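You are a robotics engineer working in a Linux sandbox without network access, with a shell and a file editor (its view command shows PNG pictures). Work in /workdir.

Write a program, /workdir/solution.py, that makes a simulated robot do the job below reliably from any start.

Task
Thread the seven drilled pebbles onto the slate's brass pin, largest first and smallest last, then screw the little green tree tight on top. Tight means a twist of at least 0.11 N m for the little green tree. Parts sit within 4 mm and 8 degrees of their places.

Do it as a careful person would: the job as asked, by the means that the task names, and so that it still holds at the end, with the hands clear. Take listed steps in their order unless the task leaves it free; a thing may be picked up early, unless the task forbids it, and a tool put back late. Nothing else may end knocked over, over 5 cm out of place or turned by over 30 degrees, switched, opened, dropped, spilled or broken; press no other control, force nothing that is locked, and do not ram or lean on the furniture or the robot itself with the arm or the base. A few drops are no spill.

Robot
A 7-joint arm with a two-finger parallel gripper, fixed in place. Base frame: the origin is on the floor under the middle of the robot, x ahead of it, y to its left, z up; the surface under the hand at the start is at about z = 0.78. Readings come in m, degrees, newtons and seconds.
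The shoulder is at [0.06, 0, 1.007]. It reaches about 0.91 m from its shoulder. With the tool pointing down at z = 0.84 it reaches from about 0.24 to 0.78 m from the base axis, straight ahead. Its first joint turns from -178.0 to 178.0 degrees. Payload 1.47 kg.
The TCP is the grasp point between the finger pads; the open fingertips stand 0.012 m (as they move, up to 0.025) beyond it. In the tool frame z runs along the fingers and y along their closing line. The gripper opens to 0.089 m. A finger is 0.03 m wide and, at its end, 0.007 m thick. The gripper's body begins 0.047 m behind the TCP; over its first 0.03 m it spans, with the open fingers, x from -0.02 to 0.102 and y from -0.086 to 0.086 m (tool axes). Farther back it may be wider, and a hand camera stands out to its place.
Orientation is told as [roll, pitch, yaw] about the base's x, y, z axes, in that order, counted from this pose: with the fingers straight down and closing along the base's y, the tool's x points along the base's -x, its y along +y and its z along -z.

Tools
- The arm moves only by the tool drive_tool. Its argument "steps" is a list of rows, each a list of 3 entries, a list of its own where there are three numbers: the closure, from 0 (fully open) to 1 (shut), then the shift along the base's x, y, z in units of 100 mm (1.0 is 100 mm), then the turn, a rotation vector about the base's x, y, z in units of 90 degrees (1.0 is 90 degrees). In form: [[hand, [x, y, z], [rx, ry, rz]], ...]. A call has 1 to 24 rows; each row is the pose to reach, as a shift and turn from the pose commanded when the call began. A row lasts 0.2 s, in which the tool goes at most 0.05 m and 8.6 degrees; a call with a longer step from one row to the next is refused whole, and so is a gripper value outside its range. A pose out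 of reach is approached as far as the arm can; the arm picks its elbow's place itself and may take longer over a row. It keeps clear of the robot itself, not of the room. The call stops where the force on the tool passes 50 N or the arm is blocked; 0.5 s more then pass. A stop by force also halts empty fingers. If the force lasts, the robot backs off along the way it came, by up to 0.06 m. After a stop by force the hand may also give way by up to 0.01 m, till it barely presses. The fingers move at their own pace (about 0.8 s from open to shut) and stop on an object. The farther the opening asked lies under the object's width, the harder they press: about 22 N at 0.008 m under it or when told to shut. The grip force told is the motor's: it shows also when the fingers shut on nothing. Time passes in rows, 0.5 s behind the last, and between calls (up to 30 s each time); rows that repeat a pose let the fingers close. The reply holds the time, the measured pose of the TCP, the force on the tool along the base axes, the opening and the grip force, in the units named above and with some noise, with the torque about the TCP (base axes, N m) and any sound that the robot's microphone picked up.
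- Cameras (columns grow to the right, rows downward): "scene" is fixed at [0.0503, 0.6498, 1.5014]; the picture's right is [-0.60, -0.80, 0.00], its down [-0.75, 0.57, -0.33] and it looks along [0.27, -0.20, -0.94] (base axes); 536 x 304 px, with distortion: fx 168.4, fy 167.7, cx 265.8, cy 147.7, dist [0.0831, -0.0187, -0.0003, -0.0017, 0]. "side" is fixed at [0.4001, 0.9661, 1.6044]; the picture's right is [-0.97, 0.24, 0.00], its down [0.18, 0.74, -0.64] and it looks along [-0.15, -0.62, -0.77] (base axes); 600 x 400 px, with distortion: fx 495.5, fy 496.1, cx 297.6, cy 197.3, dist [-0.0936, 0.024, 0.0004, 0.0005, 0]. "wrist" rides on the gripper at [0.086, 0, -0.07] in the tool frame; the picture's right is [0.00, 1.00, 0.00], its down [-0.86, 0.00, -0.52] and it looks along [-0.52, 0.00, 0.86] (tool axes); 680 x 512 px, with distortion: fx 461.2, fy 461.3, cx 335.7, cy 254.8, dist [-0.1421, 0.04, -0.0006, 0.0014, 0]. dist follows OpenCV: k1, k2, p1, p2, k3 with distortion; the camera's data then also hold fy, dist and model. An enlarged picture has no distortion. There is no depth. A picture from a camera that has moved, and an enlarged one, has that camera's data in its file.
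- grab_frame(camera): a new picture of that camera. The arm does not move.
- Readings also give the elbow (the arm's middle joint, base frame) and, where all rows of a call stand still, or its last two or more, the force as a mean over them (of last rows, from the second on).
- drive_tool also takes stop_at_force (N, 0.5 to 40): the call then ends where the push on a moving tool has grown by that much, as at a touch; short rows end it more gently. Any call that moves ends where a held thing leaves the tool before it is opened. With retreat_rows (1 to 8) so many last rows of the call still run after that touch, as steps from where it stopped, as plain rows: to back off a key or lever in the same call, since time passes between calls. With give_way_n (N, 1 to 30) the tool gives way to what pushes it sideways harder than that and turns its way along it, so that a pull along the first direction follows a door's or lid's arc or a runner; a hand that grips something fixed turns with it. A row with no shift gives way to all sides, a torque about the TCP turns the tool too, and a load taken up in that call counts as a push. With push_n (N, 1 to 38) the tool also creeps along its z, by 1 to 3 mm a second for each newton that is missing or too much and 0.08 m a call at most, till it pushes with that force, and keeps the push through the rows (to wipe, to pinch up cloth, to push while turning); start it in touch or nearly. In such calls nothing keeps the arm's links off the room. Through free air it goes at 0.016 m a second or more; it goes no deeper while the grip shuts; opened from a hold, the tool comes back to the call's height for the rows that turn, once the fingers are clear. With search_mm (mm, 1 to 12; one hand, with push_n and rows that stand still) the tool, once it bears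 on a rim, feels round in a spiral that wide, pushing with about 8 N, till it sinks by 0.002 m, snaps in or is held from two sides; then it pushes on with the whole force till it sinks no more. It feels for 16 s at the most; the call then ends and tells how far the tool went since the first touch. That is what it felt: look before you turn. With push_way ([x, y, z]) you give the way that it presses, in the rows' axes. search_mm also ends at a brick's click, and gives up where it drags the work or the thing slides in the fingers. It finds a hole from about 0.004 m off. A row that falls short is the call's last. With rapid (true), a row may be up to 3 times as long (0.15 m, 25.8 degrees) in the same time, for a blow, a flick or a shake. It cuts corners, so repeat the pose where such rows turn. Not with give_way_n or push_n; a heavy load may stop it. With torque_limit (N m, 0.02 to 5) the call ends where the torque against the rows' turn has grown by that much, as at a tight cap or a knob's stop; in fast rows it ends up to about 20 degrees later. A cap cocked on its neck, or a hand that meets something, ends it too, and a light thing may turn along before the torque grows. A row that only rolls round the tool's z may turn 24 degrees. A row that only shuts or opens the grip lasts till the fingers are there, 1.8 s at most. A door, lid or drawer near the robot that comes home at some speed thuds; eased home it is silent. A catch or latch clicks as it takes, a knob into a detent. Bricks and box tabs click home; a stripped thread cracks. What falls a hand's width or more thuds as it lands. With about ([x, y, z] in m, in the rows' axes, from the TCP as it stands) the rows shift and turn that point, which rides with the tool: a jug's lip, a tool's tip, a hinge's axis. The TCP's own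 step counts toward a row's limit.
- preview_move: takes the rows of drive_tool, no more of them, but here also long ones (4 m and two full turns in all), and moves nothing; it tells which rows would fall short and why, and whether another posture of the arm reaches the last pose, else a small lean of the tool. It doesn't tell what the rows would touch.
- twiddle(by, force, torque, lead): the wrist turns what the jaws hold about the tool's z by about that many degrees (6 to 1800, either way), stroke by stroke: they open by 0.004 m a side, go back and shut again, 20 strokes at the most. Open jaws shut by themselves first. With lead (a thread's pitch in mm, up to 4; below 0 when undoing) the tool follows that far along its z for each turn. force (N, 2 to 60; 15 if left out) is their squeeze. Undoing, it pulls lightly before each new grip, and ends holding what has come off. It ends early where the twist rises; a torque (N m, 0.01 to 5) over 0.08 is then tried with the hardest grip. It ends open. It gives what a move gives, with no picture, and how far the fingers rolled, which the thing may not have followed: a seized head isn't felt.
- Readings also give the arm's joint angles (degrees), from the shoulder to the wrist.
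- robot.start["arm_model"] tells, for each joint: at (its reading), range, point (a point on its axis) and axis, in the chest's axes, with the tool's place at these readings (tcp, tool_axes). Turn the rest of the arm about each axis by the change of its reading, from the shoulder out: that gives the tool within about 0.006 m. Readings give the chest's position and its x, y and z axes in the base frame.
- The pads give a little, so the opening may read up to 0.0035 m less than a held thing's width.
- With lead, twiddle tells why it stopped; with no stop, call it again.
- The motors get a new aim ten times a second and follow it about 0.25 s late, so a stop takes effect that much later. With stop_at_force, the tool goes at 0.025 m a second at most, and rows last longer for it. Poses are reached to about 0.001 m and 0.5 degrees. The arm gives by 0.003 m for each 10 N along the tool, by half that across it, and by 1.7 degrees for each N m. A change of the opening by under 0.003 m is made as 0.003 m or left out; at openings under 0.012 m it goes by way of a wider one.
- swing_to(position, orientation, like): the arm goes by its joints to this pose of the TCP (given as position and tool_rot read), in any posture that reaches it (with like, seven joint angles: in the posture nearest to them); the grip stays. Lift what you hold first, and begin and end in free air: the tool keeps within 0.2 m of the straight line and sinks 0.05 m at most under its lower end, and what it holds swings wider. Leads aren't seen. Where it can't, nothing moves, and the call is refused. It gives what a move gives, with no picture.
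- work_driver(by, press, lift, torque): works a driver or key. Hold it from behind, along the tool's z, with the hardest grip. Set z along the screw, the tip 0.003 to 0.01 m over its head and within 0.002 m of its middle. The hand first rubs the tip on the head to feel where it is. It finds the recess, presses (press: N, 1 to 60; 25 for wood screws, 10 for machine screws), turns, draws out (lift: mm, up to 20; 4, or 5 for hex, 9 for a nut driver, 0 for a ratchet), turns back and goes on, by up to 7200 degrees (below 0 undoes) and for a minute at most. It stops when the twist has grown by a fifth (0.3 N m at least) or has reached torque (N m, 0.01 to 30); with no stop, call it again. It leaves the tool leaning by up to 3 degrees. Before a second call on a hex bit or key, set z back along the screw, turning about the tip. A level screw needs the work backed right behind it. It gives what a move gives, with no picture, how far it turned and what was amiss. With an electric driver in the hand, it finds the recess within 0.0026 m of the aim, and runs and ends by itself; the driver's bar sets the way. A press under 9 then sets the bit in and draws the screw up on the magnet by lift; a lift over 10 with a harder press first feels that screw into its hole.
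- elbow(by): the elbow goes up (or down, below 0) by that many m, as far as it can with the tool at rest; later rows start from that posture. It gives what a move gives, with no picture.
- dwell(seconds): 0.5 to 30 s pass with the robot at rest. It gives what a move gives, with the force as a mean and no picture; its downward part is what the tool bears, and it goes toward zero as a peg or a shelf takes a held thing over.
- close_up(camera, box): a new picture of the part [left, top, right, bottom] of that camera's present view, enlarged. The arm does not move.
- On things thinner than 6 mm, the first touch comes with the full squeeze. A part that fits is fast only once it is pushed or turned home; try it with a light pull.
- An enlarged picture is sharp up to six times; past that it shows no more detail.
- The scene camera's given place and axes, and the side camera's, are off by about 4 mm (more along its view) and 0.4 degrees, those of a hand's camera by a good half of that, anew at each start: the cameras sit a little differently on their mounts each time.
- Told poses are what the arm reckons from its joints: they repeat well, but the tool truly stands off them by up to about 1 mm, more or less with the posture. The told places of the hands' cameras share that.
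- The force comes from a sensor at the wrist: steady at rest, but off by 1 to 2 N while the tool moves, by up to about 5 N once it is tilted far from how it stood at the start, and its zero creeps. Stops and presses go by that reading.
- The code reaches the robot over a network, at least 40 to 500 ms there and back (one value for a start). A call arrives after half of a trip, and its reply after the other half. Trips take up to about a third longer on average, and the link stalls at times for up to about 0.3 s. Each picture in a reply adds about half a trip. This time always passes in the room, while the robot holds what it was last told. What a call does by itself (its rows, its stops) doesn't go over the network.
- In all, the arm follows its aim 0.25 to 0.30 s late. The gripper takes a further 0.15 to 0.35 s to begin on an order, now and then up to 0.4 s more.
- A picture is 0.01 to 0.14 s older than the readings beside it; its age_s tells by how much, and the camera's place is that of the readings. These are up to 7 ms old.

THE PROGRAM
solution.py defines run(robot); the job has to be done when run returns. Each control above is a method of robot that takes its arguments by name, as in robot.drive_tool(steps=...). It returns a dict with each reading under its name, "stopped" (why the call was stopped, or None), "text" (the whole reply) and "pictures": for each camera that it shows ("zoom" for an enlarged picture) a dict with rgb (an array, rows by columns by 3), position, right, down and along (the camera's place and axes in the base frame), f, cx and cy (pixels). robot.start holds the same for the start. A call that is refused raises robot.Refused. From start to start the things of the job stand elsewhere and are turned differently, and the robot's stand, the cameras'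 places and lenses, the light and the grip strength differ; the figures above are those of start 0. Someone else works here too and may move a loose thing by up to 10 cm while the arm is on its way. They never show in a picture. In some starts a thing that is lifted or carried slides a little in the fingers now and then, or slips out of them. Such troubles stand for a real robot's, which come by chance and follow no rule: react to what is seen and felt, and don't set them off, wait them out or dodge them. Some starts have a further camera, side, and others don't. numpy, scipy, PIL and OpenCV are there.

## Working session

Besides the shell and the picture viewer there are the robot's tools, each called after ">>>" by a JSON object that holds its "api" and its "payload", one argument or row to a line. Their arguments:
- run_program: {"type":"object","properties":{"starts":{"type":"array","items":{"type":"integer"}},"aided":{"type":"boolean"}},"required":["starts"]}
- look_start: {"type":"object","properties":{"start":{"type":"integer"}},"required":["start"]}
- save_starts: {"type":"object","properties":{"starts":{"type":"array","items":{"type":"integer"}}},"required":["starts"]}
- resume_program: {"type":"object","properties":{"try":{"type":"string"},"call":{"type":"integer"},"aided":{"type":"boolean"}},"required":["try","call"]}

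Start 0 reads:
t: 0.0
position: [0.4277, 0.2213, 1.0421]
tool_rot: [-0.1, 0.1, 0.1]
wrist_force: [0.0, 0.0, 0.0]
moment: [0.0, 0.0, 0.0]
opening: 0.0887
grip_force: 0.1
joint angles: [46.7, -9.9, -14.4, 114.9, -2.6, 74.9, -146.8]
elbow: [0.0691, -0.009, 1.304]
chest position: [0.0, -0.0001, 1.007]
chest axes: [[1.0, 0.0004, 0.0], [-0.0004, 1.0, 0.0], [0.0, 0.0, 1.0]]
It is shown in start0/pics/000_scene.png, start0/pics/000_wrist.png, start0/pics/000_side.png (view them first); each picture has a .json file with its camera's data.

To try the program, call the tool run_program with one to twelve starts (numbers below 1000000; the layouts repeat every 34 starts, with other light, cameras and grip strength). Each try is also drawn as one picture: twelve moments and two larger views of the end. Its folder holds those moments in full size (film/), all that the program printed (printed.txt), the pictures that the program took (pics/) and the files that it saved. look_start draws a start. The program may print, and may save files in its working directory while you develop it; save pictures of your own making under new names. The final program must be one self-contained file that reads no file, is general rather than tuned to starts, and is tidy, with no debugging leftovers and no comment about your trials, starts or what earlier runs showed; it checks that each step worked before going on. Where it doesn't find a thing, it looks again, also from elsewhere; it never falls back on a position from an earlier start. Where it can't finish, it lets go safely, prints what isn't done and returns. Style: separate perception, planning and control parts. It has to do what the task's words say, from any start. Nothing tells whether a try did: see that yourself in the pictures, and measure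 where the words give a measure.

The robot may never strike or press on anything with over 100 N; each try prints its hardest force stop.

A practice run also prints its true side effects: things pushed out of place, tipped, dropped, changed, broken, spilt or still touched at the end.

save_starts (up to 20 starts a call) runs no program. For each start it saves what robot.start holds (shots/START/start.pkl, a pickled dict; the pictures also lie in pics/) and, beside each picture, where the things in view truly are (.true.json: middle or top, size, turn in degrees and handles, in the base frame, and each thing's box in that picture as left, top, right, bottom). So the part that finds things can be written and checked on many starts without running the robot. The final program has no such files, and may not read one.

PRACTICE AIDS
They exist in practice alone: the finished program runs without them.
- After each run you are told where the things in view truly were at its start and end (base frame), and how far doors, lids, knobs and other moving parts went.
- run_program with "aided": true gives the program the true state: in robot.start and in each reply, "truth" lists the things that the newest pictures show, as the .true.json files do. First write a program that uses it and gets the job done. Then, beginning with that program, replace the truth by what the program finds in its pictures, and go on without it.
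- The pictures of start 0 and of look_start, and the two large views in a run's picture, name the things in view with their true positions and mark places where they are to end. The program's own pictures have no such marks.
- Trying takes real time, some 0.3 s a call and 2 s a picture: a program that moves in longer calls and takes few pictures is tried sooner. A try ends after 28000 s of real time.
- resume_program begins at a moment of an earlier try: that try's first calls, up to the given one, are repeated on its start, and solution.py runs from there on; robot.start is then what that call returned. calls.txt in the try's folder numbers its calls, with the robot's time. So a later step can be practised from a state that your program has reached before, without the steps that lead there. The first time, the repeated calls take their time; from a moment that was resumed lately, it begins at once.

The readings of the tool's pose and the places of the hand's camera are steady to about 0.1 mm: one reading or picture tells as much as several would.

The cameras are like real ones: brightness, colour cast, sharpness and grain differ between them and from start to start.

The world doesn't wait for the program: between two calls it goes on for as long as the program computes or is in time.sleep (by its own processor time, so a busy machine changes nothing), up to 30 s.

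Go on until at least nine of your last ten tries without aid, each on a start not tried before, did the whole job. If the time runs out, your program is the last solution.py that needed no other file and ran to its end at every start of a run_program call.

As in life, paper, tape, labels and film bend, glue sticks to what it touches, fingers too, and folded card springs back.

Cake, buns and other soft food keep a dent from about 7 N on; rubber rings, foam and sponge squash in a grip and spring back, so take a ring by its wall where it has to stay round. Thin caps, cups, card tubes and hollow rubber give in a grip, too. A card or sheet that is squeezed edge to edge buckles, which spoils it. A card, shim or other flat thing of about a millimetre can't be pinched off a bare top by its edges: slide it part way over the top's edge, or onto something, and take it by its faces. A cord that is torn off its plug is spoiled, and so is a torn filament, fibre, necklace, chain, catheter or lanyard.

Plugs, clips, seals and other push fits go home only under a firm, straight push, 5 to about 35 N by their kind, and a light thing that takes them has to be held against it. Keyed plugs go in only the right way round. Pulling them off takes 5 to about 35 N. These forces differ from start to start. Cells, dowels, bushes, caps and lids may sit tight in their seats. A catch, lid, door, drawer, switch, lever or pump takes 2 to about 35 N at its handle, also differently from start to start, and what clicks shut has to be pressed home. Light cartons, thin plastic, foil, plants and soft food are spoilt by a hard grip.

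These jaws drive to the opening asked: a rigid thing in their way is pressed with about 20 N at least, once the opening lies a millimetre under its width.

```bash
cd /workdir; ls -laR . | head -50; cat start0/pics/*.json; nproc; python3 -c "import cv2,scipy,numpy;print(cv2.__version__,scipy.__version__,numpy.__version__)"
```

```text
.:
total 16
drwxr-xr-x  4 agent agent 4096 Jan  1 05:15 .
drwxr-xr-x 22 root  root  4096 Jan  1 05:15 ..
drwxr-xr-x  2 agent agent 4096 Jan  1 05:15 pics
drwxr-xr-x  3 agent agent 4096 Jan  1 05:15 start0

./pics:
total 8
drwxr-xr-x 2 agent agent 4096 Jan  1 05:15 .
drwxr-xr-x 4 agent agent 4096 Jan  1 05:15 ..

./start0:
total 12
drwxr-xr-x 3 agent agent 4096 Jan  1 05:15 .
drwxr-xr-x 4 agent agent 4096 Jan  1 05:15 ..
drwxr-xr-x 2 agent agent 4096 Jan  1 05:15 pics

./start0/pics:
total 1156
drwxr-xr-x 2 agent agent   4096 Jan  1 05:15 .
drwxr-xr-x 3 agent agent   4096 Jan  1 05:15 ..
-rw-r--r-- 1 agent agent    279 Jan  1  1970 000_scene.json
-rw-r--r-- 1 agent agent 282509 Jan  1  1970 000_scene.png
-rw-r--r-- 1 agent agent    275 Jan  1  1970 000_side.json
-rw-r--r-- 1 agent agent 369260 Jan  1  1970 000_side.png
-rw-r--r-- 1 agent agent    274 Jan  1  1970 000_wrist.json
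-rw-r--r-- 1 agent agent 506450 Jan  1  1970 000_wrist.png
{"position": [0.0503, 0.6498, 1.5014], "right": [-0.6024, -0.7982, 0.0], "down": [-0.7529, 0.5681, -0.3323], "along": [0.2652, -0.2002, -0.9432], "f": 168.4, "cx": 265.8, "cy": 147.7, "fy": 167.7, "dist": [0.0831, -0.0187, -0.0003, -0.0017, 0], "model": "radial", "age_s": 0.037}{"position": [0.4001, 0.9661, 1.6044], "right": [-0.9706, 0.2409, 0.0], "down": [0.1848, 0.7448, -0.6412], "along": [-0.1544, -0.6223, -0.7674], "f": 495.5, "cx": 297.6, "cy": 197.3, "fy": 496.1, "dist": [-0.0936, 0.024, 0.0004, 0.0005, 0], "model": "radial", "age_s": 0.021}{"position": [0.3419, 0.2209, 1.1128], "right": [-0.0018, 1.0, -0.0015], "down": [0.8559, 0.0023, 0.5171], "along": [0.5171, -0.0003, -0.8559], "f": 461.2, "cx": 335.7, "cy": 254.8, "fy": 461.3, "dist": [-0.1421, 0.04, -0.0006, 0.0014, 0], "model": "radial", "age_s": 0.045}2
4.12.0 1.16.1 2.3.5
```

View /workdir/start0/pics/000_scene.png

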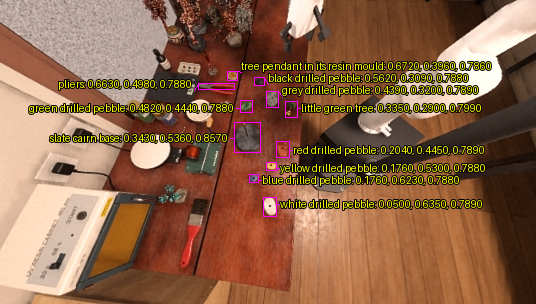

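View /workdir/start0/pics/000_wrist.png

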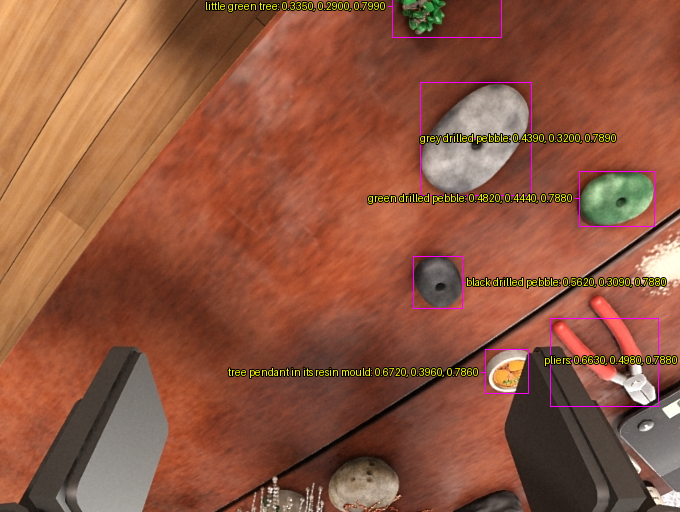

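View /workdir/start0/pics/000_side.png

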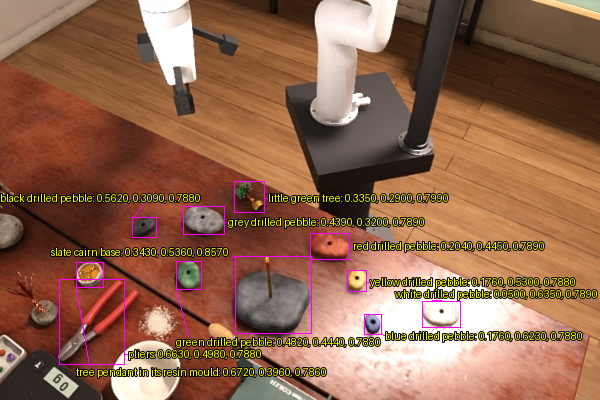

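>>> {"api": "save_starts", "payload": {
  "starts": [0,1,2,3,4,5,6,7,8,9,10,11,12,13,14,15,16,17,18,19]
}}

```text
shots/0: start.pkl, pics/000_scene.true.json, pics/000_wrist.true.json, pics/000_side.true.json
shots/1: start.pkl, pics/000_scene.true.json, pics/000_wrist.true.json, pics/000_side.true.json
shots/2: start.pkl, pics/000_scene.true.json, pics/000_wrist.true.json, pics/000_side.true.json
shots/3: start.pkl, pics/000_scene.true.json, pics/000_wrist.true.json, pics/000_side.true.json
shots/4: start.pkl, pics/000_scene.true.json, pics/000_wrist.true.json, pics/000_side.true.json
shots/5: start.pkl, pics/000_scene.true.json, pics/000_wrist.true.json, pics/000_side.true.json
shots/6: start.pkl, pics/000_scene.true.json, pics/000_wrist.true.json, pics/000_side.true.json
shots/7: start.pkl, pics/000_scene.true.json, pics/000_wrist.true.json, pics/000_side.true.json
shots/8: start.pkl, pics/000_scene.true.json, pics/000_wrist.true.json, pics/000_side.true.json
shots/9: start.pkl, pics/000_scene.true.json, pics/000_wrist.true.json, pics/000_side.true.json
shots/10: start.pkl, pics/000_scene.true.json, pics/000_wrist.true.json, pics/000_side.true.json
shots/11: start.pkl, pics/000_scene.true.json, pics/000_wrist.true.json, pics/000_side.true.json
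shots/12: start.pkl, pics/000_scene.true.json, pics/000_wrist.true.json, pics/000_side.true.json
shots/13: start.pkl, pics/000_scene.true.json, pics/000_wrist.true.json, pics/000_side.true.json
shots/14: start.pkl, pics/000_scene.true.json, pics/000_wrist.true.json, pics/000_side.true.json
shots/15: start.pkl, pics/000_scene.true.json, pics/000_wrist.true.json, pics/000_side.true.json
shots/16: start.pkl, pics/000_scene.true.json, pics/000_wrist.true.json, pics/000_side.true.json
shots/17: start.pkl, pics/000_scene.true.json, pics/000_wrist.true.json, pics/000_side.true.json
shots/18: start.pkl, pics/000_scene.true.json, pics/000_wrist.true.json, pics/000_side.true.json
shots/19: start.pkl, pics/000_scene.true.json, pics/000_wrist.true.json, pics/000_side.true.json
```

```bash
cd /workdir; ls shots shots/0 shots/0/pics; cat shots/0/pics/000_scene.true.json; echo; python3 -c "
import pickle
s=pickle.load(open('shots/0/start.pkl','rb'))
for k,v in s.items():
    if k=='pictures':
        for c,p in v.items(): print(c,{a:(b if a!='rgb' else b.shape) for a,b in p.items()})
    else: print(k,v)
"
```

```text
shots:
0
1
10
11
12
13
14
15
16
17
18
19
2
3
4
5
6
7
8
9

shots/0:
pics
start.pkl

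shots/0/pics:
000_scene.json
000_scene.png
000_scene.true.json
000_side.json
000_side.png
000_side.true.json
000_wrist.json
000_wrist.png
000_wrist.true.json
{"time_s": 0.0, "things": [{"name": "slate cairn base", "centre": [0.343, 0.536, 0.857], "size": [0.137, 0.114, 0.155], "yaw": -32.0, "tilt": 0, "foot_top_z": [0.78, 0.935], "box": [234, 122, 260, 152]}, {"name": "grey drilled pebble", "centre": [0.439, 0.32, 0.789], "size": [0.085, 0.056, 0.019], "yaw": 143.0, "tilt": 0, "foot_top_z": [0.78, 0.799], "box": [266, 91, 278, 107]}, {"name": "red drilled pebble", "centre": [0.204, 0.445, 0.789], "size": [0.076, 0.051, 0.018], "yaw": -32.0, "tilt": 0, "foot_top_z": [0.78, 0.798], "box": [276, 141, 289, 157]}, {"name": "white drilled pebble", "centre": [0.05, 0.635, 0.789], "size": [0.066, 0.047, 0.018], "yaw": 159.0, "tilt": 0, "foot_top_z": [0.78, 0.798], "box": [263, 197, 276, 216]}, {"name": "green drilled pebble", "centre": [0.482, 0.444, 0.788], "size": [0.057, 0.042, 0.017], "yaw": -79.0, "tilt": 0, "foot_top_z": [0.78, 0.797], "box": [240, 100, 252, 112]}, {"name": "black drilled pebble", "centre": [0.562, 0.309, 0.788], "size": [0.05, 0.037, 0.017], "yaw": 27.0, "tilt": 0, "foot_top_z": [0.78, 0.797], "box": [254, 77, 264, 85]}, {"name": "yellow drilled pebble", "centre": [0.176, 0.53, 0.788], "size": [0.042, 0.032, 0.016], "yaw": 52.0, "tilt": 0, "foot_top_z": [0.78, 0.796], "box": [266, 162, 276, 170]}, {"name": "blue drilled pebble", "centre": [0.176, 0.623, 0.788], "size": [0.035, 0.027, 0.016], "yaw": -94.0, "tilt": 0, "foot_top_z": [0.78, 0.796], "box": [249, 174, 258, 182]}, {"name": "little green tree", "centre": [0.335, 0.29, 0.799], "size": [0.044, 0.044, 0.07], "yaw": 116.0, "tilt": 80, "foot_top_z": [0.771, 0.827], "box": [285, 101, 297, 117]}, {"name":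 "tree pendant in its resin mould", "centre": [0.672, 0.396, 0.786], "size": [0.048, 0.048, 0.012], "yaw": -45.0, "tilt": 0, "foot_top_z": [0.78, 0.792], "box": [227, 71, 237, 80]}, {"name": "pliers", "centre": [0.663, 0.498, 0.788], "size": [0.173, 0.04, 0.016], "yaw": 45.0, "tilt": 1, "foot_top_z": [0.778, 0.797], "handles": [[0.629, 0.474, 0.787]], "box": [198, 83, 234, 89]}]}
stopped None
text t: 0.0
position: [0.4277, 0.2213, 1.0421]
tool_rot: [-0.1, 0.1, 0.1]
wrist_force: [0.0, 0.0, 0.0]
moment: [0.0, 0.0, 0.0]
opening: 0.0887
grip_force: 0.1
joint angles: [46.7, -9.9, -14.4, 114.9, -2.6, 74.9, -146.8]
elbow: [0.0691, -0.009, 1.304]
chest position: [0.0, -0.0001, 1.007]
chest axes: [[1.0, 0.0004, 0.0], [-0.0004, 1.0, 0.0], [0.0, 0.0, 1.0]]
t 0.0
position [0.4277, 0.2213, 1.0421]
tool_rot [-0.1, 0.1, 0.1]
wrist_force [0.0, 0.0, 0.0]
moment [0.0, 0.0, 0.0]
opening 0.0887
grip_force 0.1
joint angles [46.7, -9.9, -14.4, 114.9, -2.6, 74.9, -146.8]
elbow [0.0691, -0.009, 1.304]
chest position [0.0, -0.0001, 1.007]
chest axes [[1.0, 0.0004, 0.0], [-0.0004, 1.0, 0.0], [0.0, 0.0, 1.0]]
scene {'position': array([0.0503, 0.6498, 1.5014]), 'right': array([-0.6024, -0.7982,  0.    ]), 'down': array([-0.7529,  0.5681, -0.3323]), 'along': array([ 0.2652, -0.2002, -0.9432]), 'f': 168.4, 'cx': 265.8, 'cy': 147.7, 'fy': 167.7, 'dist': array([ 0.0831, -0.0187, -0.0003, -0.0017,  0.    ]), 'model': 'radial', 'age_s': 0.037, 'rgb': (304, 536, 3)}
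wrist {'position': array([0.3419, 0.2209, 1.1128]), 'right': array([-0.0018,  1.    , -0.0015]), 'down': array([0.8559, 0.0023, 0.5171]), 'along': array([ 5.171e-01, -3.000e-04, -8.559e-01]), 'f': 461.2, 'cx': 335.7, 'cy': 254.8, 'fy': 461.3, 'dist': array([-0.1421,  0.04  , -0.0006,  0.0014,  0.    ]), 'model': 'radial', 'age_s': 0.045, 'rgb': (512, 680, 3)}
side {'position': array([0.4001, 0.9661, 1.6044]), 'right': array([-0.9706,  0.2409,  0.    ]), 'down': array([ 0.1848,  0.7448, -0.6412]), 'along': array([-0.1544, -0.6223, -0.7674]), 'f': 495.5, 'cx': 297.6, 'cy': 197.3, 'fy': 496.1, 'dist': array([-0.0936,  0.024 ,  0.0004,  0.0005,  0.    ]), 'model': 'radial', 'age_s': 0.021, 'rgb': (400, 600, 3)}
arm_model {'at': [46.72, -9.95, -14.38, 114.89, -2.59, 74.86, -146.82], 'range': [[-175.0, 175.0], [-116.0, 118.0], [-175.0, 175.0], [-3.0, 181.0], [-175.0, 175.0], [-95.0, 178.0], [-175.0, 175.0]], 'point': [[0.06, 0.0, 0.0], [0.06, 0.0, 0.0], [0.0253, -0.0368, 0.2886], [0.0691, -0.0093, 0.2974], [0.3645, 0.18, 0.2821], [0.3645, 0.18, 0.2821], [0.428, 0.2215, 0.185]], 'axis': [[0.0, 0.0, 1.0], [-0.728, 0.6856, 0.0], [-0.1184, -0.1257, 0.985], [-0.5375, 0.8422, 0.0429], [0.8072, 0.5285, -0.2627], [-0.5479, 0.8365, -0.0007], [-0.001, -0.0015, -1.0]], 'slides': [False, False, False, False, False, False, False], 'tcp': [0.4279, 0.2212, 0.0352], 'tool_axes': [[-1.0, -0.0007, 0.001], [-0.0007, 1.0, -0.0015], [-0.001, -0.0015, -1.0]]}
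```

>>> {"api": "save_starts", "payload": {
  "starts": [20,21,22,23,24,25,26,27,28,29,30,31,32,33]
}}

```text
shots/20: start.pkl, pics/000_scene.true.json, pics/000_wrist.true.json, pics/000_side.true.json
shots/21: start.pkl, pics/000_scene.true.json, pics/000_wrist.true.json, pics/000_side.true.json
shots/22: start.pkl, pics/000_scene.true.json, pics/000_wrist.true.json, pics/000_side.true.json
shots/23: start.pkl, pics/000_scene.true.json, pics/000_wrist.true.json, pics/000_side.true.json
shots/24: start.pkl, pics/000_scene.true.json, pics/000_wrist.true.json, pics/000_side.true.json
shots/25: start.pkl, pics/000_scene.true.json, pics/000_wrist.true.json, pics/000_side.true.json
shots/26: start.pkl, pics/000_scene.true.json, pics/000_wrist.true.json, pics/000_side.true.json
shots/27: start.pkl, pics/000_scene.true.json, pics/000_wrist.true.json, pics/000_side.true.json
shots/28: start.pkl, pics/000_scene.true.json, pics/000_wrist.true.json, pics/000_side.true.json
shots/29: start.pkl, pics/000_scene.true.json, pics/000_wrist.true.json, pics/000_side.true.json
shots/30: start.pkl, pics/000_scene.true.json, pics/000_wrist.true.json, pics/000_side.true.json
shots/31: start.pkl, pics/000_scene.true.json, pics/000_wrist.true.json, pics/000_side.true.json
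shots/32: start.pkl, pics/000_scene.true.json, pics/000_wrist.true.json, pics/000_side.true.json
shots/33: start.pkl, pics/000_scene.true.json, pics/000_wrist.true.json, pics/000_side.true.json
```

```bash
cd /workdir; cat > /tmp/summ.py <<'E'
import pickle,json,glob,os,sys
for n in sorted(int(x) for x in os.listdir('shots')):
    s=pickle.load(open(f'shots/{n}/start.pkl','rb'))
    T={}
    for f in glob.glob(f'shots/{n}/pics/*.true.json'):
        for t in json.load(open(f))['things']: T[t['name']]=t
    print('==',n,s['position'],s['tool_rot'],{c:(p['rgb'].shape[:2],p['f'],list(p['position'].round(2))) for c,p in s['pictures'].items()}.__repr__().replace('np.float64',''))
    if n<int(sys.argv[1]):
      for k,t in T.items(): print('   ',k,t['centre'],t['size'],t['yaw'],t['tilt'],t['foot_top_z'])
E
python3 /tmp/summ.py 6
```

```text
== 0 [0.4277, 0.2213, 1.0421] [-0.1, 0.1, 0.1] {'scene': ((304, 536), 168.4, [(0.05), (0.65), (1.5)]), 'wrist': ((512, 680), 461.2, [(0.34), (0.22), (1.11)]), 'side': ((400, 600), 495.5, [(0.4), (0.97), (1.6)])}
    slate cairn base [0.343, 0.536, 0.857] [0.137, 0.114, 0.155] -32.0 0 [0.78, 0.935]
    grey drilled pebble [0.439, 0.32, 0.789] [0.085, 0.056, 0.019] 143.0 0 [0.78, 0.799]
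    red drilled pebble [0.204, 0.445, 0.789] [0.076, 0.051, 0.018] -32.0 0 [0.78, 0.798]
    white drilled pebble [0.05, 0.635, 0.789] [0.066, 0.047, 0.018] 159.0 0 [0.78, 0.798]
    green drilled pebble [0.482, 0.444, 0.788] [0.057, 0.042, 0.017] -79.0 0 [0.78, 0.797]
    black drilled pebble [0.562, 0.309, 0.788] [0.05, 0.037, 0.017] 27.0 0 [0.78, 0.797]
    yellow drilled pebble [0.176, 0.53, 0.788] [0.042, 0.032, 0.016] 52.0 0 [0.78, 0.796]
    blue drilled pebble [0.176, 0.623, 0.788] [0.035, 0.027, 0.016] -94.0 0 [0.78, 0.796]
    little green tree [0.335, 0.29, 0.799] [0.044, 0.044, 0.07] 116.0 80 [0.771, 0.827]
    tree pendant in its resin mould [0.672, 0.396, 0.786] [0.048, 0.048, 0.012] -45.0 0 [0.78, 0.792]
    pliers [0.663, 0.498, 0.788] [0.173, 0.04, 0.016] 45.0 1 [0.778, 0.797]
== 1 [0.3817, 0.0872, 1.0972] [-0.1, 0.0, 0.1] {'scene': ((304, 536), 182.0, [(0.05), (0.65), (1.5)]), 'wrist': ((512, 680), 461.2, [(0.3), (0.09), (1.17)]), 'side': ((400, 600), 403.4, [(-0.41), (0.62), (1.45)])}
    slate cairn base [0.288, 0.601, 0.857] [0.137, 0.114, 0.155] 65.0 0 [0.78, 0.935]
    grey drilled pebble [0.385, 0.29, 0.789] [0.085, 0.056, 0.019] -11.0 0 [0.78, 0.799]
    red drilled pebble [0.285, 0.402, 0.789] [0.076, 0.051, 0.018] -15.0 0 [0.78, 0.798]
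    white drilled pebble [0.027, 0.627, 0.789] [0.066, 0.047, 0.018] 68.0 0 [0.78, 0.798]
    green drilled pebble [0.517, 0.451, 0.788] [0.057, 0.042, 0.017] 64.0 0 [0.78, 0.797]
    black drilled pebble [0.175, 0.479, 0.788] [0.05, 0.037, 0.017] -3.0 0 [0.78, 0.797]
    yellow drilled pebble [0.356, 0.467, 0.788] [0.042, 0.032, 0.016] 33.0 0 [0.78, 0.796]
    blue drilled pebble [0.152, 0.703, 0.788] [0.035, 0.027, 0.016] -20.0 0 [0.78, 0.796]
    little green tree [0.455, 0.53, 0.799] [0.044, 0.044, 0.07] 179.0 80 [0.771, 0.827]
== 2 [0.0878, 0.5159, 1.0716] [0.0, 0.0, 0.0] {'scene': ((304, 536), 200.8, [(0.4), (0.5), (1.5)]), 'wrist': ((512, 680), 461.2, [(0.0), (0.52), (1.14)]), 'side': ((400, 600), 395.6, [(0.7), (0.14), (1.6)])}
    slate cairn base [0.284, 0.457, 0.857] [0.137, 0.114, 0.155] -163.0 0 [0.78, 0.935]
    grey drilled pebble [0.342, 0.24, 0.789] [0.085, 0.056, 0.019] 52.0 0 [0.78, 0.799]
    red drilled pebble [0.209, 0.619, 0.789] [0.076, 0.051, 0.018] 94.0 0 [0.78, 0.798]
    white drilled pebble [0.124, 0.53, 0.789] [0.066, 0.047, 0.018] 51.0 0 [0.78, 0.798]
    green drilled pebble [0.529, 0.309, 0.788] [0.057, 0.042, 0.017] 169.0 0 [0.78, 0.797]
    black drilled pebble [0.475, 0.429, 0.788] [0.05, 0.037, 0.017] -7.0 0 [0.78, 0.797]
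    yellow drilled pebble [0.437, 0.364, 0.788] [0.042, 0.032, 0.016] 29.0 0 [0.78, 0.796]
    blue drilled pebble [0.154, 0.395, 0.788] [0.035, 0.027, 0.016] -30.0 0 [0.78, 0.796]
    little green tree [0.25, 0.285, 0.799] [0.044, 0.044, 0.07] 178.0 80 [0.771, 0.827]Traceback (most recent call last):
  File "/tmp/summ.py", line 9, in <module>
    for k,t in T.items(): print('   ',k,t['centre'],t['size'],t['yaw'],t['tilt'],t['foot_top_z'])
                                                    ~^^^^^^^^
KeyError: 'size'
```

```bash
cd /workdir; sed -i "s/t\['centre'\],t\['size'\],t\['yaw'\],t\['tilt'\],t\['foot_top_z'\]/{a:b for a,b in t.items() if a not in('name','box')}/" /tmp/summ.py; python3 /tmp/summ.py 5 | cut -c1-230
```

```text
== 0 [0.4277, 0.2213, 1.0421] [-0.1, 0.1, 0.1] {'scene': ((304, 536), 168.4, [(0.05), (0.65), (1.5)]), 'wrist': ((512, 680), 461.2, [(0.34), (0.22), (1.11)]), 'side': ((400, 600), 495.5, [(0.4), (0.97), (1.6)])}
    slate cairn base {'centre': [0.343, 0.536, 0.857], 'size': [0.137, 0.114, 0.155], 'yaw': -32.0, 'tilt': 0, 'foot_top_z': [0.78, 0.935]}
    grey drilled pebble {'centre': [0.439, 0.32, 0.789], 'size': [0.085, 0.056, 0.019], 'yaw': 143.0, 'tilt': 0, 'foot_top_z': [0.78, 0.799]}
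    red drilled pebble {'centre': [0.204, 0.445, 0.789], 'size': [0.076, 0.051, 0.018], 'yaw': -32.0, 'tilt': 0, 'foot_top_z': [0.78, 0.798]}
    white drilled pebble {'centre': [0.05, 0.635, 0.789], 'size': [0.066, 0.047, 0.018], 'yaw': 159.0, 'tilt': 0, 'foot_top_z': [0.78, 0.798]}
    green drilled pebble {'centre': [0.482, 0.444, 0.788], 'size': [0.057, 0.042, 0.017], 'yaw': -79.0, 'tilt': 0, 'foot_top_z': [0.78, 0.797]}
    black drilled pebble {'centre': [0.562, 0.309, 0.788], 'size': [0.05, 0.037, 0.017], 'yaw': 27.0, 'tilt': 0, 'foot_top_z': [0.78, 0.797]}
    yellow drilled pebble {'centre': [0.176, 0.53, 0.788], 'size': [0.042, 0.032, 0.016], 'yaw': 52.0, 'tilt': 0, 'foot_top_z': [0.78, 0.796]}
    blue drilled pebble {'centre': [0.176, 0.623, 0.788], 'size': [0.035, 0.027, 0.016], 'yaw': -94.0, 'tilt': 0, 'foot_top_z': [0.78, 0.796]}
    little green tree {'centre': [0.335, 0.29, 0.799], 'size': [0.044, 0.044, 0.07], 'yaw': 116.0, 'tilt': 80, 'foot_top_z': [0.771, 0.827]}
    tree pendant in its resin mould {'centre': [0.672, 0.396, 0.786], 'size': [0.048, 0.048, 0.012], 'yaw': -45.0, 'tilt': 0, 'foot_top_z': [0.78, 0.792]}
    pliers {'centre': [0.663, 0.498, 0.788], 'size': [0.173, 0.04, 0.016], 'yaw': 45.0, 'tilt': 1, 'foot_top_z': [0.778, 0.797], 'handles': [[0.629, 0.474, 0.787]]}
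== 1 [0.3817, 0.0872, 1.0972] [-0.1, 0.0, 0.1] {'scene': ((304, 536), 182.0, [(0.05), (0.65), (1.5)]), 'wrist': ((512, 680), 461.2, [(0.3), (0.09), (1.17)]), 'side': ((400, 600), 403.4, [(-0.41), (0.62), (1.45)])}
    slate cairn base {'centre': [0.288, 0.601, 0.857], 'size': [0.137, 0.114, 0.155], 'yaw': 65.0, 'tilt': 0, 'foot_top_z': [0.78, 0.935]}
    grey drilled pebble {'centre': [0.385, 0.29, 0.789], 'size': [0.085, 0.056, 0.019], 'yaw': -11.0, 'tilt': 0, 'foot_top_z': [0.78, 0.799]}
    red drilled pebble {'centre': [0.285, 0.402, 0.789], 'size': [0.076, 0.051, 0.018], 'yaw': -15.0, 'tilt': 0, 'foot_top_z': [0.78, 0.798]}
    white drilled pebble {'centre': [0.027, 0.627, 0.789], 'size': [0.066, 0.047, 0.018], 'yaw': 68.0, 'tilt': 0, 'foot_top_z': [0.78, 0.798]}
    green drilled pebble {'centre': [0.517, 0.451, 0.788], 'size': [0.057, 0.042, 0.017], 'yaw': 64.0, 'tilt': 0, 'foot_top_z': [0.78, 0.797]}
    black drilled pebble {'centre': [0.175, 0.479, 0.788], 'size': [0.05, 0.037, 0.017], 'yaw': -3.0, 'tilt': 0, 'foot_top_z': [0.78, 0.797]}
    yellow drilled pebble {'centre': [0.356, 0.467, 0.788], 'size': [0.042, 0.032, 0.016], 'yaw': 33.0, 'tilt': 0, 'foot_top_z': [0.78, 0.796]}
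    blue drilled pebble {'centre': [0.152, 0.703, 0.788], 'size': [0.035, 0.027, 0.016], 'yaw': -20.0, 'tilt': 0, 'foot_top_z': [0.78, 0.796]}
    little green tree {'centre': [0.455, 0.53, 0.799], 'size': [0.044, 0.044, 0.07], 'yaw': 179.0, 'tilt': 80, 'foot_top_z': [0.771, 0.827]}
== 2 [0.0878, 0.5159, 1.0716] [0.0, 0.0, 0.0] {'scene': ((304, 536), 200.8, [(0.4), (0.5), (1.5)]), 'wrist': ((512, 680), 461.2, [(0.0), (0.52), (1.14)]), 'side': ((400, 600), 395.6, [(0.7), (0.14), (1.6)])}
    slate cairn base {'centre': [0.284, 0.457, 0.857], 'size': [0.137, 0.114, 0.155], 'yaw': -163.0, 'tilt': 0, 'foot_top_z': [0.78, 0.935]}
    grey drilled pebble {'centre': [0.342, 0.24, 0.789], 'size': [0.085, 0.056, 0.019], 'yaw': 52.0, 'tilt': 0, 'foot_top_z': [0.78, 0.799]}
    red drilled pebble {'centre': [0.209, 0.619, 0.789], 'size': [0.076, 0.051, 0.018], 'yaw': 94.0, 'tilt': 0, 'foot_top_z': [0.78, 0.798]}
    white drilled pebble {'centre': [0.124, 0.53, 0.789], 'size': [0.066, 0.047, 0.018], 'yaw': 51.0, 'tilt': 0, 'foot_top_z': [0.78, 0.798]}
    green drilled pebble {'centre': [0.529, 0.309, 0.788], 'size': [0.057, 0.042, 0.017], 'yaw': 169.0, 'tilt': 0, 'foot_top_z': [0.78, 0.797]}
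    black drilled pebble {'centre': [0.475, 0.429, 0.788], 'size': [0.05, 0.037, 0.017], 'yaw': -7.0, 'tilt': 0, 'foot_top_z': [0.78, 0.797]}
    yellow drilled pebble {'centre': [0.437, 0.364, 0.788], 'size': [0.042, 0.032, 0.016], 'yaw': 29.0, 'tilt': 0, 'foot_top_z': [0.78, 0.796]}
    blue drilled pebble {'centre': [0.154, 0.395, 0.788], 'size': [0.035, 0.027, 0.016], 'yaw': -30.0, 'tilt': 0, 'foot_top_z': [0.78, 0.796]}
    little green tree {'centre': [0.25, 0.285, 0.799], 'size': [0.044, 0.044, 0.07], 'yaw': 178.0, 'tilt': 80, 'foot_top_z': [0.771, 0.827]}
    coiler crank {'centre': [0.384, 0.613, 0.899], 'handles': [[0.4, 0.598, 0.91]], 'moves': 'turns', 'axis': [0.71, -0.71, 0.0], 'pivot': [0.322, 0.675, 0.865], 'now': 0.0, 'shut_open': [0.0, 360.0]}
    coiler reel {'centre': [0.373, 0.727, 0.82], 'moves': 'turns', 'axis': [0.71, -0.71, 0.0], 'pivot': [0.373, 0.727, 0.82], 'now': 0.0, 'shut_open': [0.0, 360.0]}
== 3 [0.4153, 0.2893, 1.0989] [0.0, 0.0, 0.0] {'scene': ((304, 536), 232.2, [(0.4), (-0.5), (1.5)]), 'wrist': ((512, 680), 461.2, [(0.33), (0.29), (1.17)]), 'side': ((400, 600), 379.6, [(-0.09), (0.94), (1.54)])}
    slate cairn base {'centre': [0.492, 0.556, 0.857], 'size': [0.137, 0.114, 0.155], 'yaw': -69.0, 'tilt': 0, 'foot_top_z': [0.78, 0.935]}
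    grey drilled pebble {'centre': [0.443, 0.374, 0.789], 'size': [0.085, 0.056, 0.019], 'yaw': -101.0, 'tilt': 0, 'foot_top_z': [0.78, 0.799]}
    red drilled pebble {'centre': [0.359, 0.442, 0.789], 'size': [0.076, 0.051, 0.018], 'yaw': -126.0, 'tilt': 0, 'foot_top_z': [0.78, 0.798]}
    white drilled pebble {'centre': [0.145, 0.745, 0.789], 'size': [0.066, 0.047, 0.018], 'yaw': 98.0, 'tilt': 0, 'foot_top_z': [0.78, 0.798]}
    green drilled pebble {'centre': [0.607, 0.469, 0.788], 'size': [0.057, 0.042, 0.017], 'yaw': -157.0, 'tilt': 0, 'foot_top_z': [0.78, 0.797]}
    black drilled pebble {'centre': [0.292, 0.483, 0.788], 'size': [0.05, 0.037, 0.017], 'yaw': 28.0, 'tilt': 0, 'foot_top_z': [0.78, 0.797]}
    yellow drilled pebble {'centre': [0.305, 0.618, 0.788], 'size': [0.042, 0.032, 0.016], 'yaw': -34.0, 'tilt': 0, 'foot_top_z': [0.78, 0.796]}
    blue drilled pebble {'centre': [0.235, 0.565, 0.788], 'size': [0.035, 0.027, 0.016], 'yaw': 72.0, 'tilt': 0, 'foot_top_z': [0.78, 0.796]}
    little green tree {'centre': [0.584, 0.286, 0.799], 'size': [0.044, 0.044, 0.07], 'yaw': 40.0, 'tilt': 80, 'foot_top_z': [0.771, 0.827]}
== 4 [0.0611, 0.3613, 1.1312] [0.0, 0.0, 0.0] {'scene': ((304, 536), 185.4, [(0.4), (0.65), (1.5)]), 'wrist': ((512, 680), 461.2, [(-0.02), (0.36), (1.2)]), 'side': ((400, 600), 431.3, [(0.71), (-0.19), (1.38)])}
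    slate cairn base {'centre': [0.369, 0.453, 0.857], 'size': [0.137, 0.114, 0.155], 'yaw': -45.0, 'tilt': 0, 'foot_top_z': [0.78, 0.935]}
    grey drilled pebble {'centre': [0.354, 0.292, 0.789], 'size': [0.085, 0.056, 0.019], 'yaw': -91.0, 'tilt': 0, 'foot_top_z': [0.78, 0.799]}
    red drilled pebble {'centre': [0.254, 0.579, 0.789], 'size': [0.076, 0.051, 0.018], 'yaw': -134.0, 'tilt': 0, 'foot_top_z': [0.78, 0.798]}
    white drilled pebble {'centre': [0.175, 0.452, 0.789], 'size': [0.066, 0.047, 0.018], 'yaw': 134.0, 'tilt': 0, 'foot_top_z': [0.78, 0.798]}
    green drilled pebble {'centre': [0.575, 0.259, 0.788], 'size': [0.057, 0.042, 0.017], 'yaw': -65.0, 'tilt': 0, 'foot_top_z': [0.78, 0.797]}
    black drilled pebble {'centre': [0.465, 0.36, 0.788], 'size': [0.05, 0.037, 0.017], 'yaw': 162.0, 'tilt': 0, 'foot_top_z': [0.78, 0.797]}
    yellow drilled pebble {'centre': [0.508, 0.409, 0.788], 'size': [0.042, 0.032, 0.016], 'yaw': 118.0, 'tilt': 0, 'foot_top_z': [0.78, 0.796]}
    blue drilled pebble {'centre': [0.258, 0.695, 0.788], 'size': [0.035, 0.027, 0.016], 'yaw': 53.0, 'tilt': 0, 'foot_top_z': [0.78, 0.796]}
    little green tree {'centre': [0.464, 0.565, 0.799], 'size': [0.044, 0.044, 0.07], 'yaw': -129.0, 'tilt': 80, 'foot_top_z': [0.771, 0.827]}
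== 5 [0.2712, 0.3309, 1.036] [-0.1, 0.0, 0.0] {'scene': ((304, 536), 232.3, [(0.22), (0.65), (1.5)]), 'wrist': ((512, 680), 461.2, [(0.19), (0.33), (1.11)]), 'side': ((400, 600), 407.0, [(0.92), (-0.15), (1.5)])}
== 6 [0.158, 0.4419, 1.0873] [0.0, 0.0, 0.1] {'scene': ((304, 536), 198.4, [(0.22), (0.65), (1.34)]), 'wrist': ((512, 680), 461.2, [(0.07), (0.44), (1.16)]), 'side': ((400, 600), 415.0, [(0.07), (0.96), (1.59)])}
== 7 [0.233, 0.3187, 1.0389] [0.0, 0.0, 0.0] {'scene': ((304, 536), 206.0, [(0.4), (0.65), (1.34)]), 'wrist': ((512, 680), 461.2, [(0.15), (0.32), (1.11)]), 'side': ((400, 600), 469.4, [(0.23), (0.86), (1.6)])}
== 8 [0.3803, 0.0939, 1.1046] [0.0, 0.0, 0.0] {'scene': ((304, 536), 171.7, [(0.05), (0.65), (1.5)]), 'wrist': ((512, 680), 461.2, [(0.29), (0.09), (1.18)]), 'side': ((400, 600), 410.2, [(0.74), (0.03), (1.56)])}
== 9 [0.2306, 0.4176, 1.0465] [0.0, 0.0, 0.0] {'scene': ((304, 536), 203.3, [(0.4), (0.65), (1.34)]), 'wrist': ((512, 680), 461.2, [(0.14), (0.42), (1.12)]), 'side': ((400, 600), 464.4, [(0.81), (-0.1), (1.44)])}
== 10 [0.39, 0.0367, 1.0602] [0.0, 0.0, 0.1] {'scene': ((304, 536), 208.3, [(0.4), (-0.65), (1.34)]), 'wrist': ((512, 680), 461.2, [(0.3), (0.04), (1.13)]), 'side': ((400, 600), 406.3, [(0.79), (0.22), (1.65)])}
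== 11 [0.2013, 0.3735, 1.0645] [0.0, 0.0, 0.0] {'scene': ((304, 536), 193.2, [(0.4), (0.65), (1.5)]), 'wrist': ((512, 680), 461.2, [(0.12), (0.37), (1.14)]), 'side': ((400, 600), 475.0, [(0.42), (0.94), (1.61)])}
== 12 [-0.151, 0.4554, 1.0662] [0.0, 0.0, 0.1] {'scene': ((304, 536), 180.5, [(0.22), (0.65), (1.5)]), 'wrist': ((512, 680), 461.2, [(-0.24), (0.46), (1.14)]), 'side': ((400, 600), 437.2, [(-0.27), (0.93), (1.45)])}
== 13 [0.2876, 0.3045, 1.0392] [0.0, 0.0, 0.1] {'scene': ((304, 536), 190.4, [(0.22), (-0.65), (1.5)]), 'wrist': ((512, 680), 461.2, [(0.2), (0.3), (1.11)]), 'side': ((400, 600), 432.0, [(0.24), (0.99), (1.51)])}
== 14 [-0.007, 0.4792, 1.0977] [0.0, -0.1, 0.0] {'scene': ((304, 536), 159.6, [(0.22), (0.65), (1.34)]), 'wrist': ((512, 680), 461.2, [(-0.09), (0.48), (1.17)]), 'side': ((400, 600), 404.9, [(0.42), (1.0), (1.49)])}
== 15 [0.4447, 0.1289, 1.0378] [-0.1, 0.0, -0.1] {'scene': ((304, 536), 194.9, [(0.05), (0.5), (1.5)]), 'wrist': ((512, 680), 461.2, [(0.36), (0.13), (1.11)]), 'side': ((400, 600), 383.8, [(0.95), (0.28), (1.54)])}
== 16 [0.283, 0.378, 1.0831] [0.1, 0.0, 0.1] {'scene': ((304, 536), 198.2, [(0.4), (0.65), (1.34)]), 'wrist': ((512, 680), 461.2, [(0.2), (0.38), (1.15)]), 'side': ((400, 600), 495.5, [(0.9), (0.57), (1.52)])}
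== 17 [0.1871, 0.4203, 1.0784] [0.1, -0.1, 0.0] {'scene': ((304, 536), 166.9, [(0.4), (0.65), (1.34)]), 'wrist': ((512, 680), 461.2, [(0.1), (0.42), (1.15)]), 'side': ((400, 600), 459.2, [(0.9), (0.14), (1.41)])}
== 18 [0.3086, 0.4304, 1.118] [0.0, 0.0, 0.1] {'scene': ((304, 536), 159.6, [(0.05), (0.65), (1.34)]), 'wrist': ((512, 680), 461.2, [(0.22), (0.43), (1.19)]), 'side': ((400, 600), 449.6, [(0.57), (-0.12), (1.49)])}
== 19 [-0.032, 0.3765, 1.1153] [0.0, 0.0, 0.1] {'scene': ((304, 536), 213.2, [(0.4), (0.5), (1.5)]), 'wrist': ((512, 680), 461.2, [(-0.12), (0.38), (1.19)]), 'side': ((400, 600), 397.3, [(0.23), (0.91), (1.59)])}
== 20 [0.3733, 0.1192, 1.0586] [0.0, 0.0, 0.1] {'scene': ((304, 536), 178.5, [(0.05), (0.65), (1.5)]), 'wrist': ((512, 680), 461.2, [(0.29), (0.12), (1.13)]), 'side': ((400, 600), 408.2, [(-0.29), (0.67), (1.44)])}
== 21 [0.3844, 0.2477, 1.0824] [0.0, -0.1, 0.1] {'scene': ((304, 536), 161.4, [(0.05), (0.65), (1.34)]), 'wrist': ((512, 680), 461.2, [(0.3), (0.25), (1.15)]), 'side': ((400, 600), 409.0, [(-0.36), (0.67), (1.4)])}
== 22 [0.2381, 0.3743, 1.1274] [0.0, 0.0, 0.0] {'scene': ((304, 536), 180.6, [(0.4), (-0.5), (1.34)]), 'wrist': ((512, 680), 461.2, [(0.15), (0.37), (1.2)]), 'side': ((400, 600), 420.9, [(0.4), (-0.32), (1.43)])}
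== 23 [0.0102, 0.4897, 1.109] [0.1, 0.0, 0.0] {'scene': ((304, 536), 182.3, [(0.4), (-0.5), (1.34)]), 'wrist': ((512, 680), 461.2, [(-0.08), (0.49), (1.18)]), 'side': ((400, 600), 369.8, [(0.99), (0.27), (1.46)])}
== 24 [0.1526, 0.4627, 1.0351] [0.0, 0.0, 0.0] {'scene': ((304, 536), 173.0, [(0.4), (0.5), (1.34)]), 'wrist': ((512, 680), 461.2, [(0.07), (0.46), (1.11)]), 'side': ((400, 600), 431.4, [(0.17), (1.17), (1.43)])}
== 25 [0.3792, 0.2061, 1.0742] [0.0, 0.0, 0.0] {'scene': ((304, 536), 178.6, [(0.05), (0.5), (1.34)]), 'wrist': ((512, 680), 461.2, [(0.29), (0.21), (1.14)]), 'side': ((400, 600), 444.9, [(1.04), (0.5), (1.38)])}
== 26 [0.3542, 0.3939, 1.0799] [0.0, 0.0, 0.0] {'scene': ((304, 536), 165.5, [(0.05), (0.5), (1.34)]), 'wrist': ((512, 680), 461.2, [(0.27), (0.39), (1.15)]), 'side': ((400, 600), 451.4, [(1.05), (0.4), (1.41)])}
== 27 [0.2947, 0.421, 1.0747] [0.0, 0.0, 0.0] {'scene': ((304, 536), 189.2, [(0.22), (-0.5), (1.5)]), 'wrist': ((512, 680), 461.2, [(0.21), (0.42), (1.15)]), 'side': ((400, 600), 451.0, [(0.83), (0.2), (1.62)])}
== 28 [0.1667, 0.456, 1.0922] [0.0, 0.0, 0.0] {'scene': ((304, 536), 182.9, [(0.22), (0.65), (1.34)]), 'wrist': ((512, 680), 461.2, [(0.08), (0.46), (1.16)]), 'side': ((400, 600), 376.4, [(0.87), (0.15), (1.45)])}
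== 29 [0.3615, 0.1514, 1.1091] [0.1, 0.0, 0.0] {'scene': ((304, 536), 200.4, [(0.4), (-0.5), (1.34)]), 'wrist': ((512, 680), 461.2, [(0.28), (0.15), (1.18)]), 'side': ((400, 600), 479.3, [(-0.11), (1.12), (1.9)])}
== 30 [0.035, 0.5156, 1.0814] [-0.1, -0.1, 0.0] {'scene': ((304, 536), 217.0, [(0.4), (0.5), (1.5)]), 'wrist': ((512, 680), 461.2, [(-0.05), (0.52), (1.15)]), 'side': ((400, 600), 367.9, [(1.09), (0.25), (1.45)])}
== 31 [0.4298, 0.0851, 1.0862] [0.0, 0.0, 0.0] {'scene': ((304, 536), 234.3, [(0.22), (0.65), (1.5)]), 'wrist': ((512, 680), 461.2, [(0.34), (0.09), (1.16)]), 'side': ((400, 600), 453.5, [(0.79), (0.16), (1.56)])}
== 32 [0.2815, 0.4217, 1.0452] [0.0, 0.0, 0.2] {'scene': ((304, 536), 173.6, [(0.22), (0.65), (1.34)]), 'wrist': ((512, 680), 461.2, [(0.2), (0.42), (1.12)]), 'side': ((400, 600), 454.5, [(-0.49), (0.33), (1.51)])}
== 33 [0.2934, 0.4173, 1.1223] [0.0, 0.0, 0.0] {'scene': ((304, 536), 163.7, [(0.22), (0.65), (1.34)]), 'wrist': ((512, 680), 461.2, [(0.21), (0.42), (1.19)]), 'side': ((400, 600), 485.5, [(1.06), (0.31), (1.41)])}
```

```bash
cd /workdir; mkdir -p dev; cat > dev/mont.py <<'E'
import pickle,numpy as np,cv2
for cam,cols,rows in (('side',3,4),('scene',3,4),('wrist',3,3)):
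    ims=[]
    for n in range(34):
        s=pickle.load(open(f'shots/{n}/start.pkl','rb'))
        im=np.ascontiguousarray(s['pictures'][cam]['rgb'][:,:,::-1])
        cv2.putText(im,str(n),(5,25),0,0.9,(0,255,255),2); ims.append(im)
    per=cols*rows
    for k in range(0,34,per):
        g=ims[k:k+per]; g+= [np.zeros_like(ims[0])]*(per-len(g))
        cv2.imwrite(f'dev/m_{cam}_{k//per}.jpg',np.vstack([np.hstack(g[r*cols:(r+1)*cols]) for r in range(rows)]),[1,92])
E
python3 dev/mont.py; ls dev
```

```text
m_scene_0.jpg
m_scene_1.jpg
m_scene_2.jpg
m_side_0.jpg
m_side_1.jpg
m_side_2.jpg
m_wrist_0.jpg
m_wrist_1.jpg
m_wrist_2.jpg
m_wrist_3.jpg
mont.py
```

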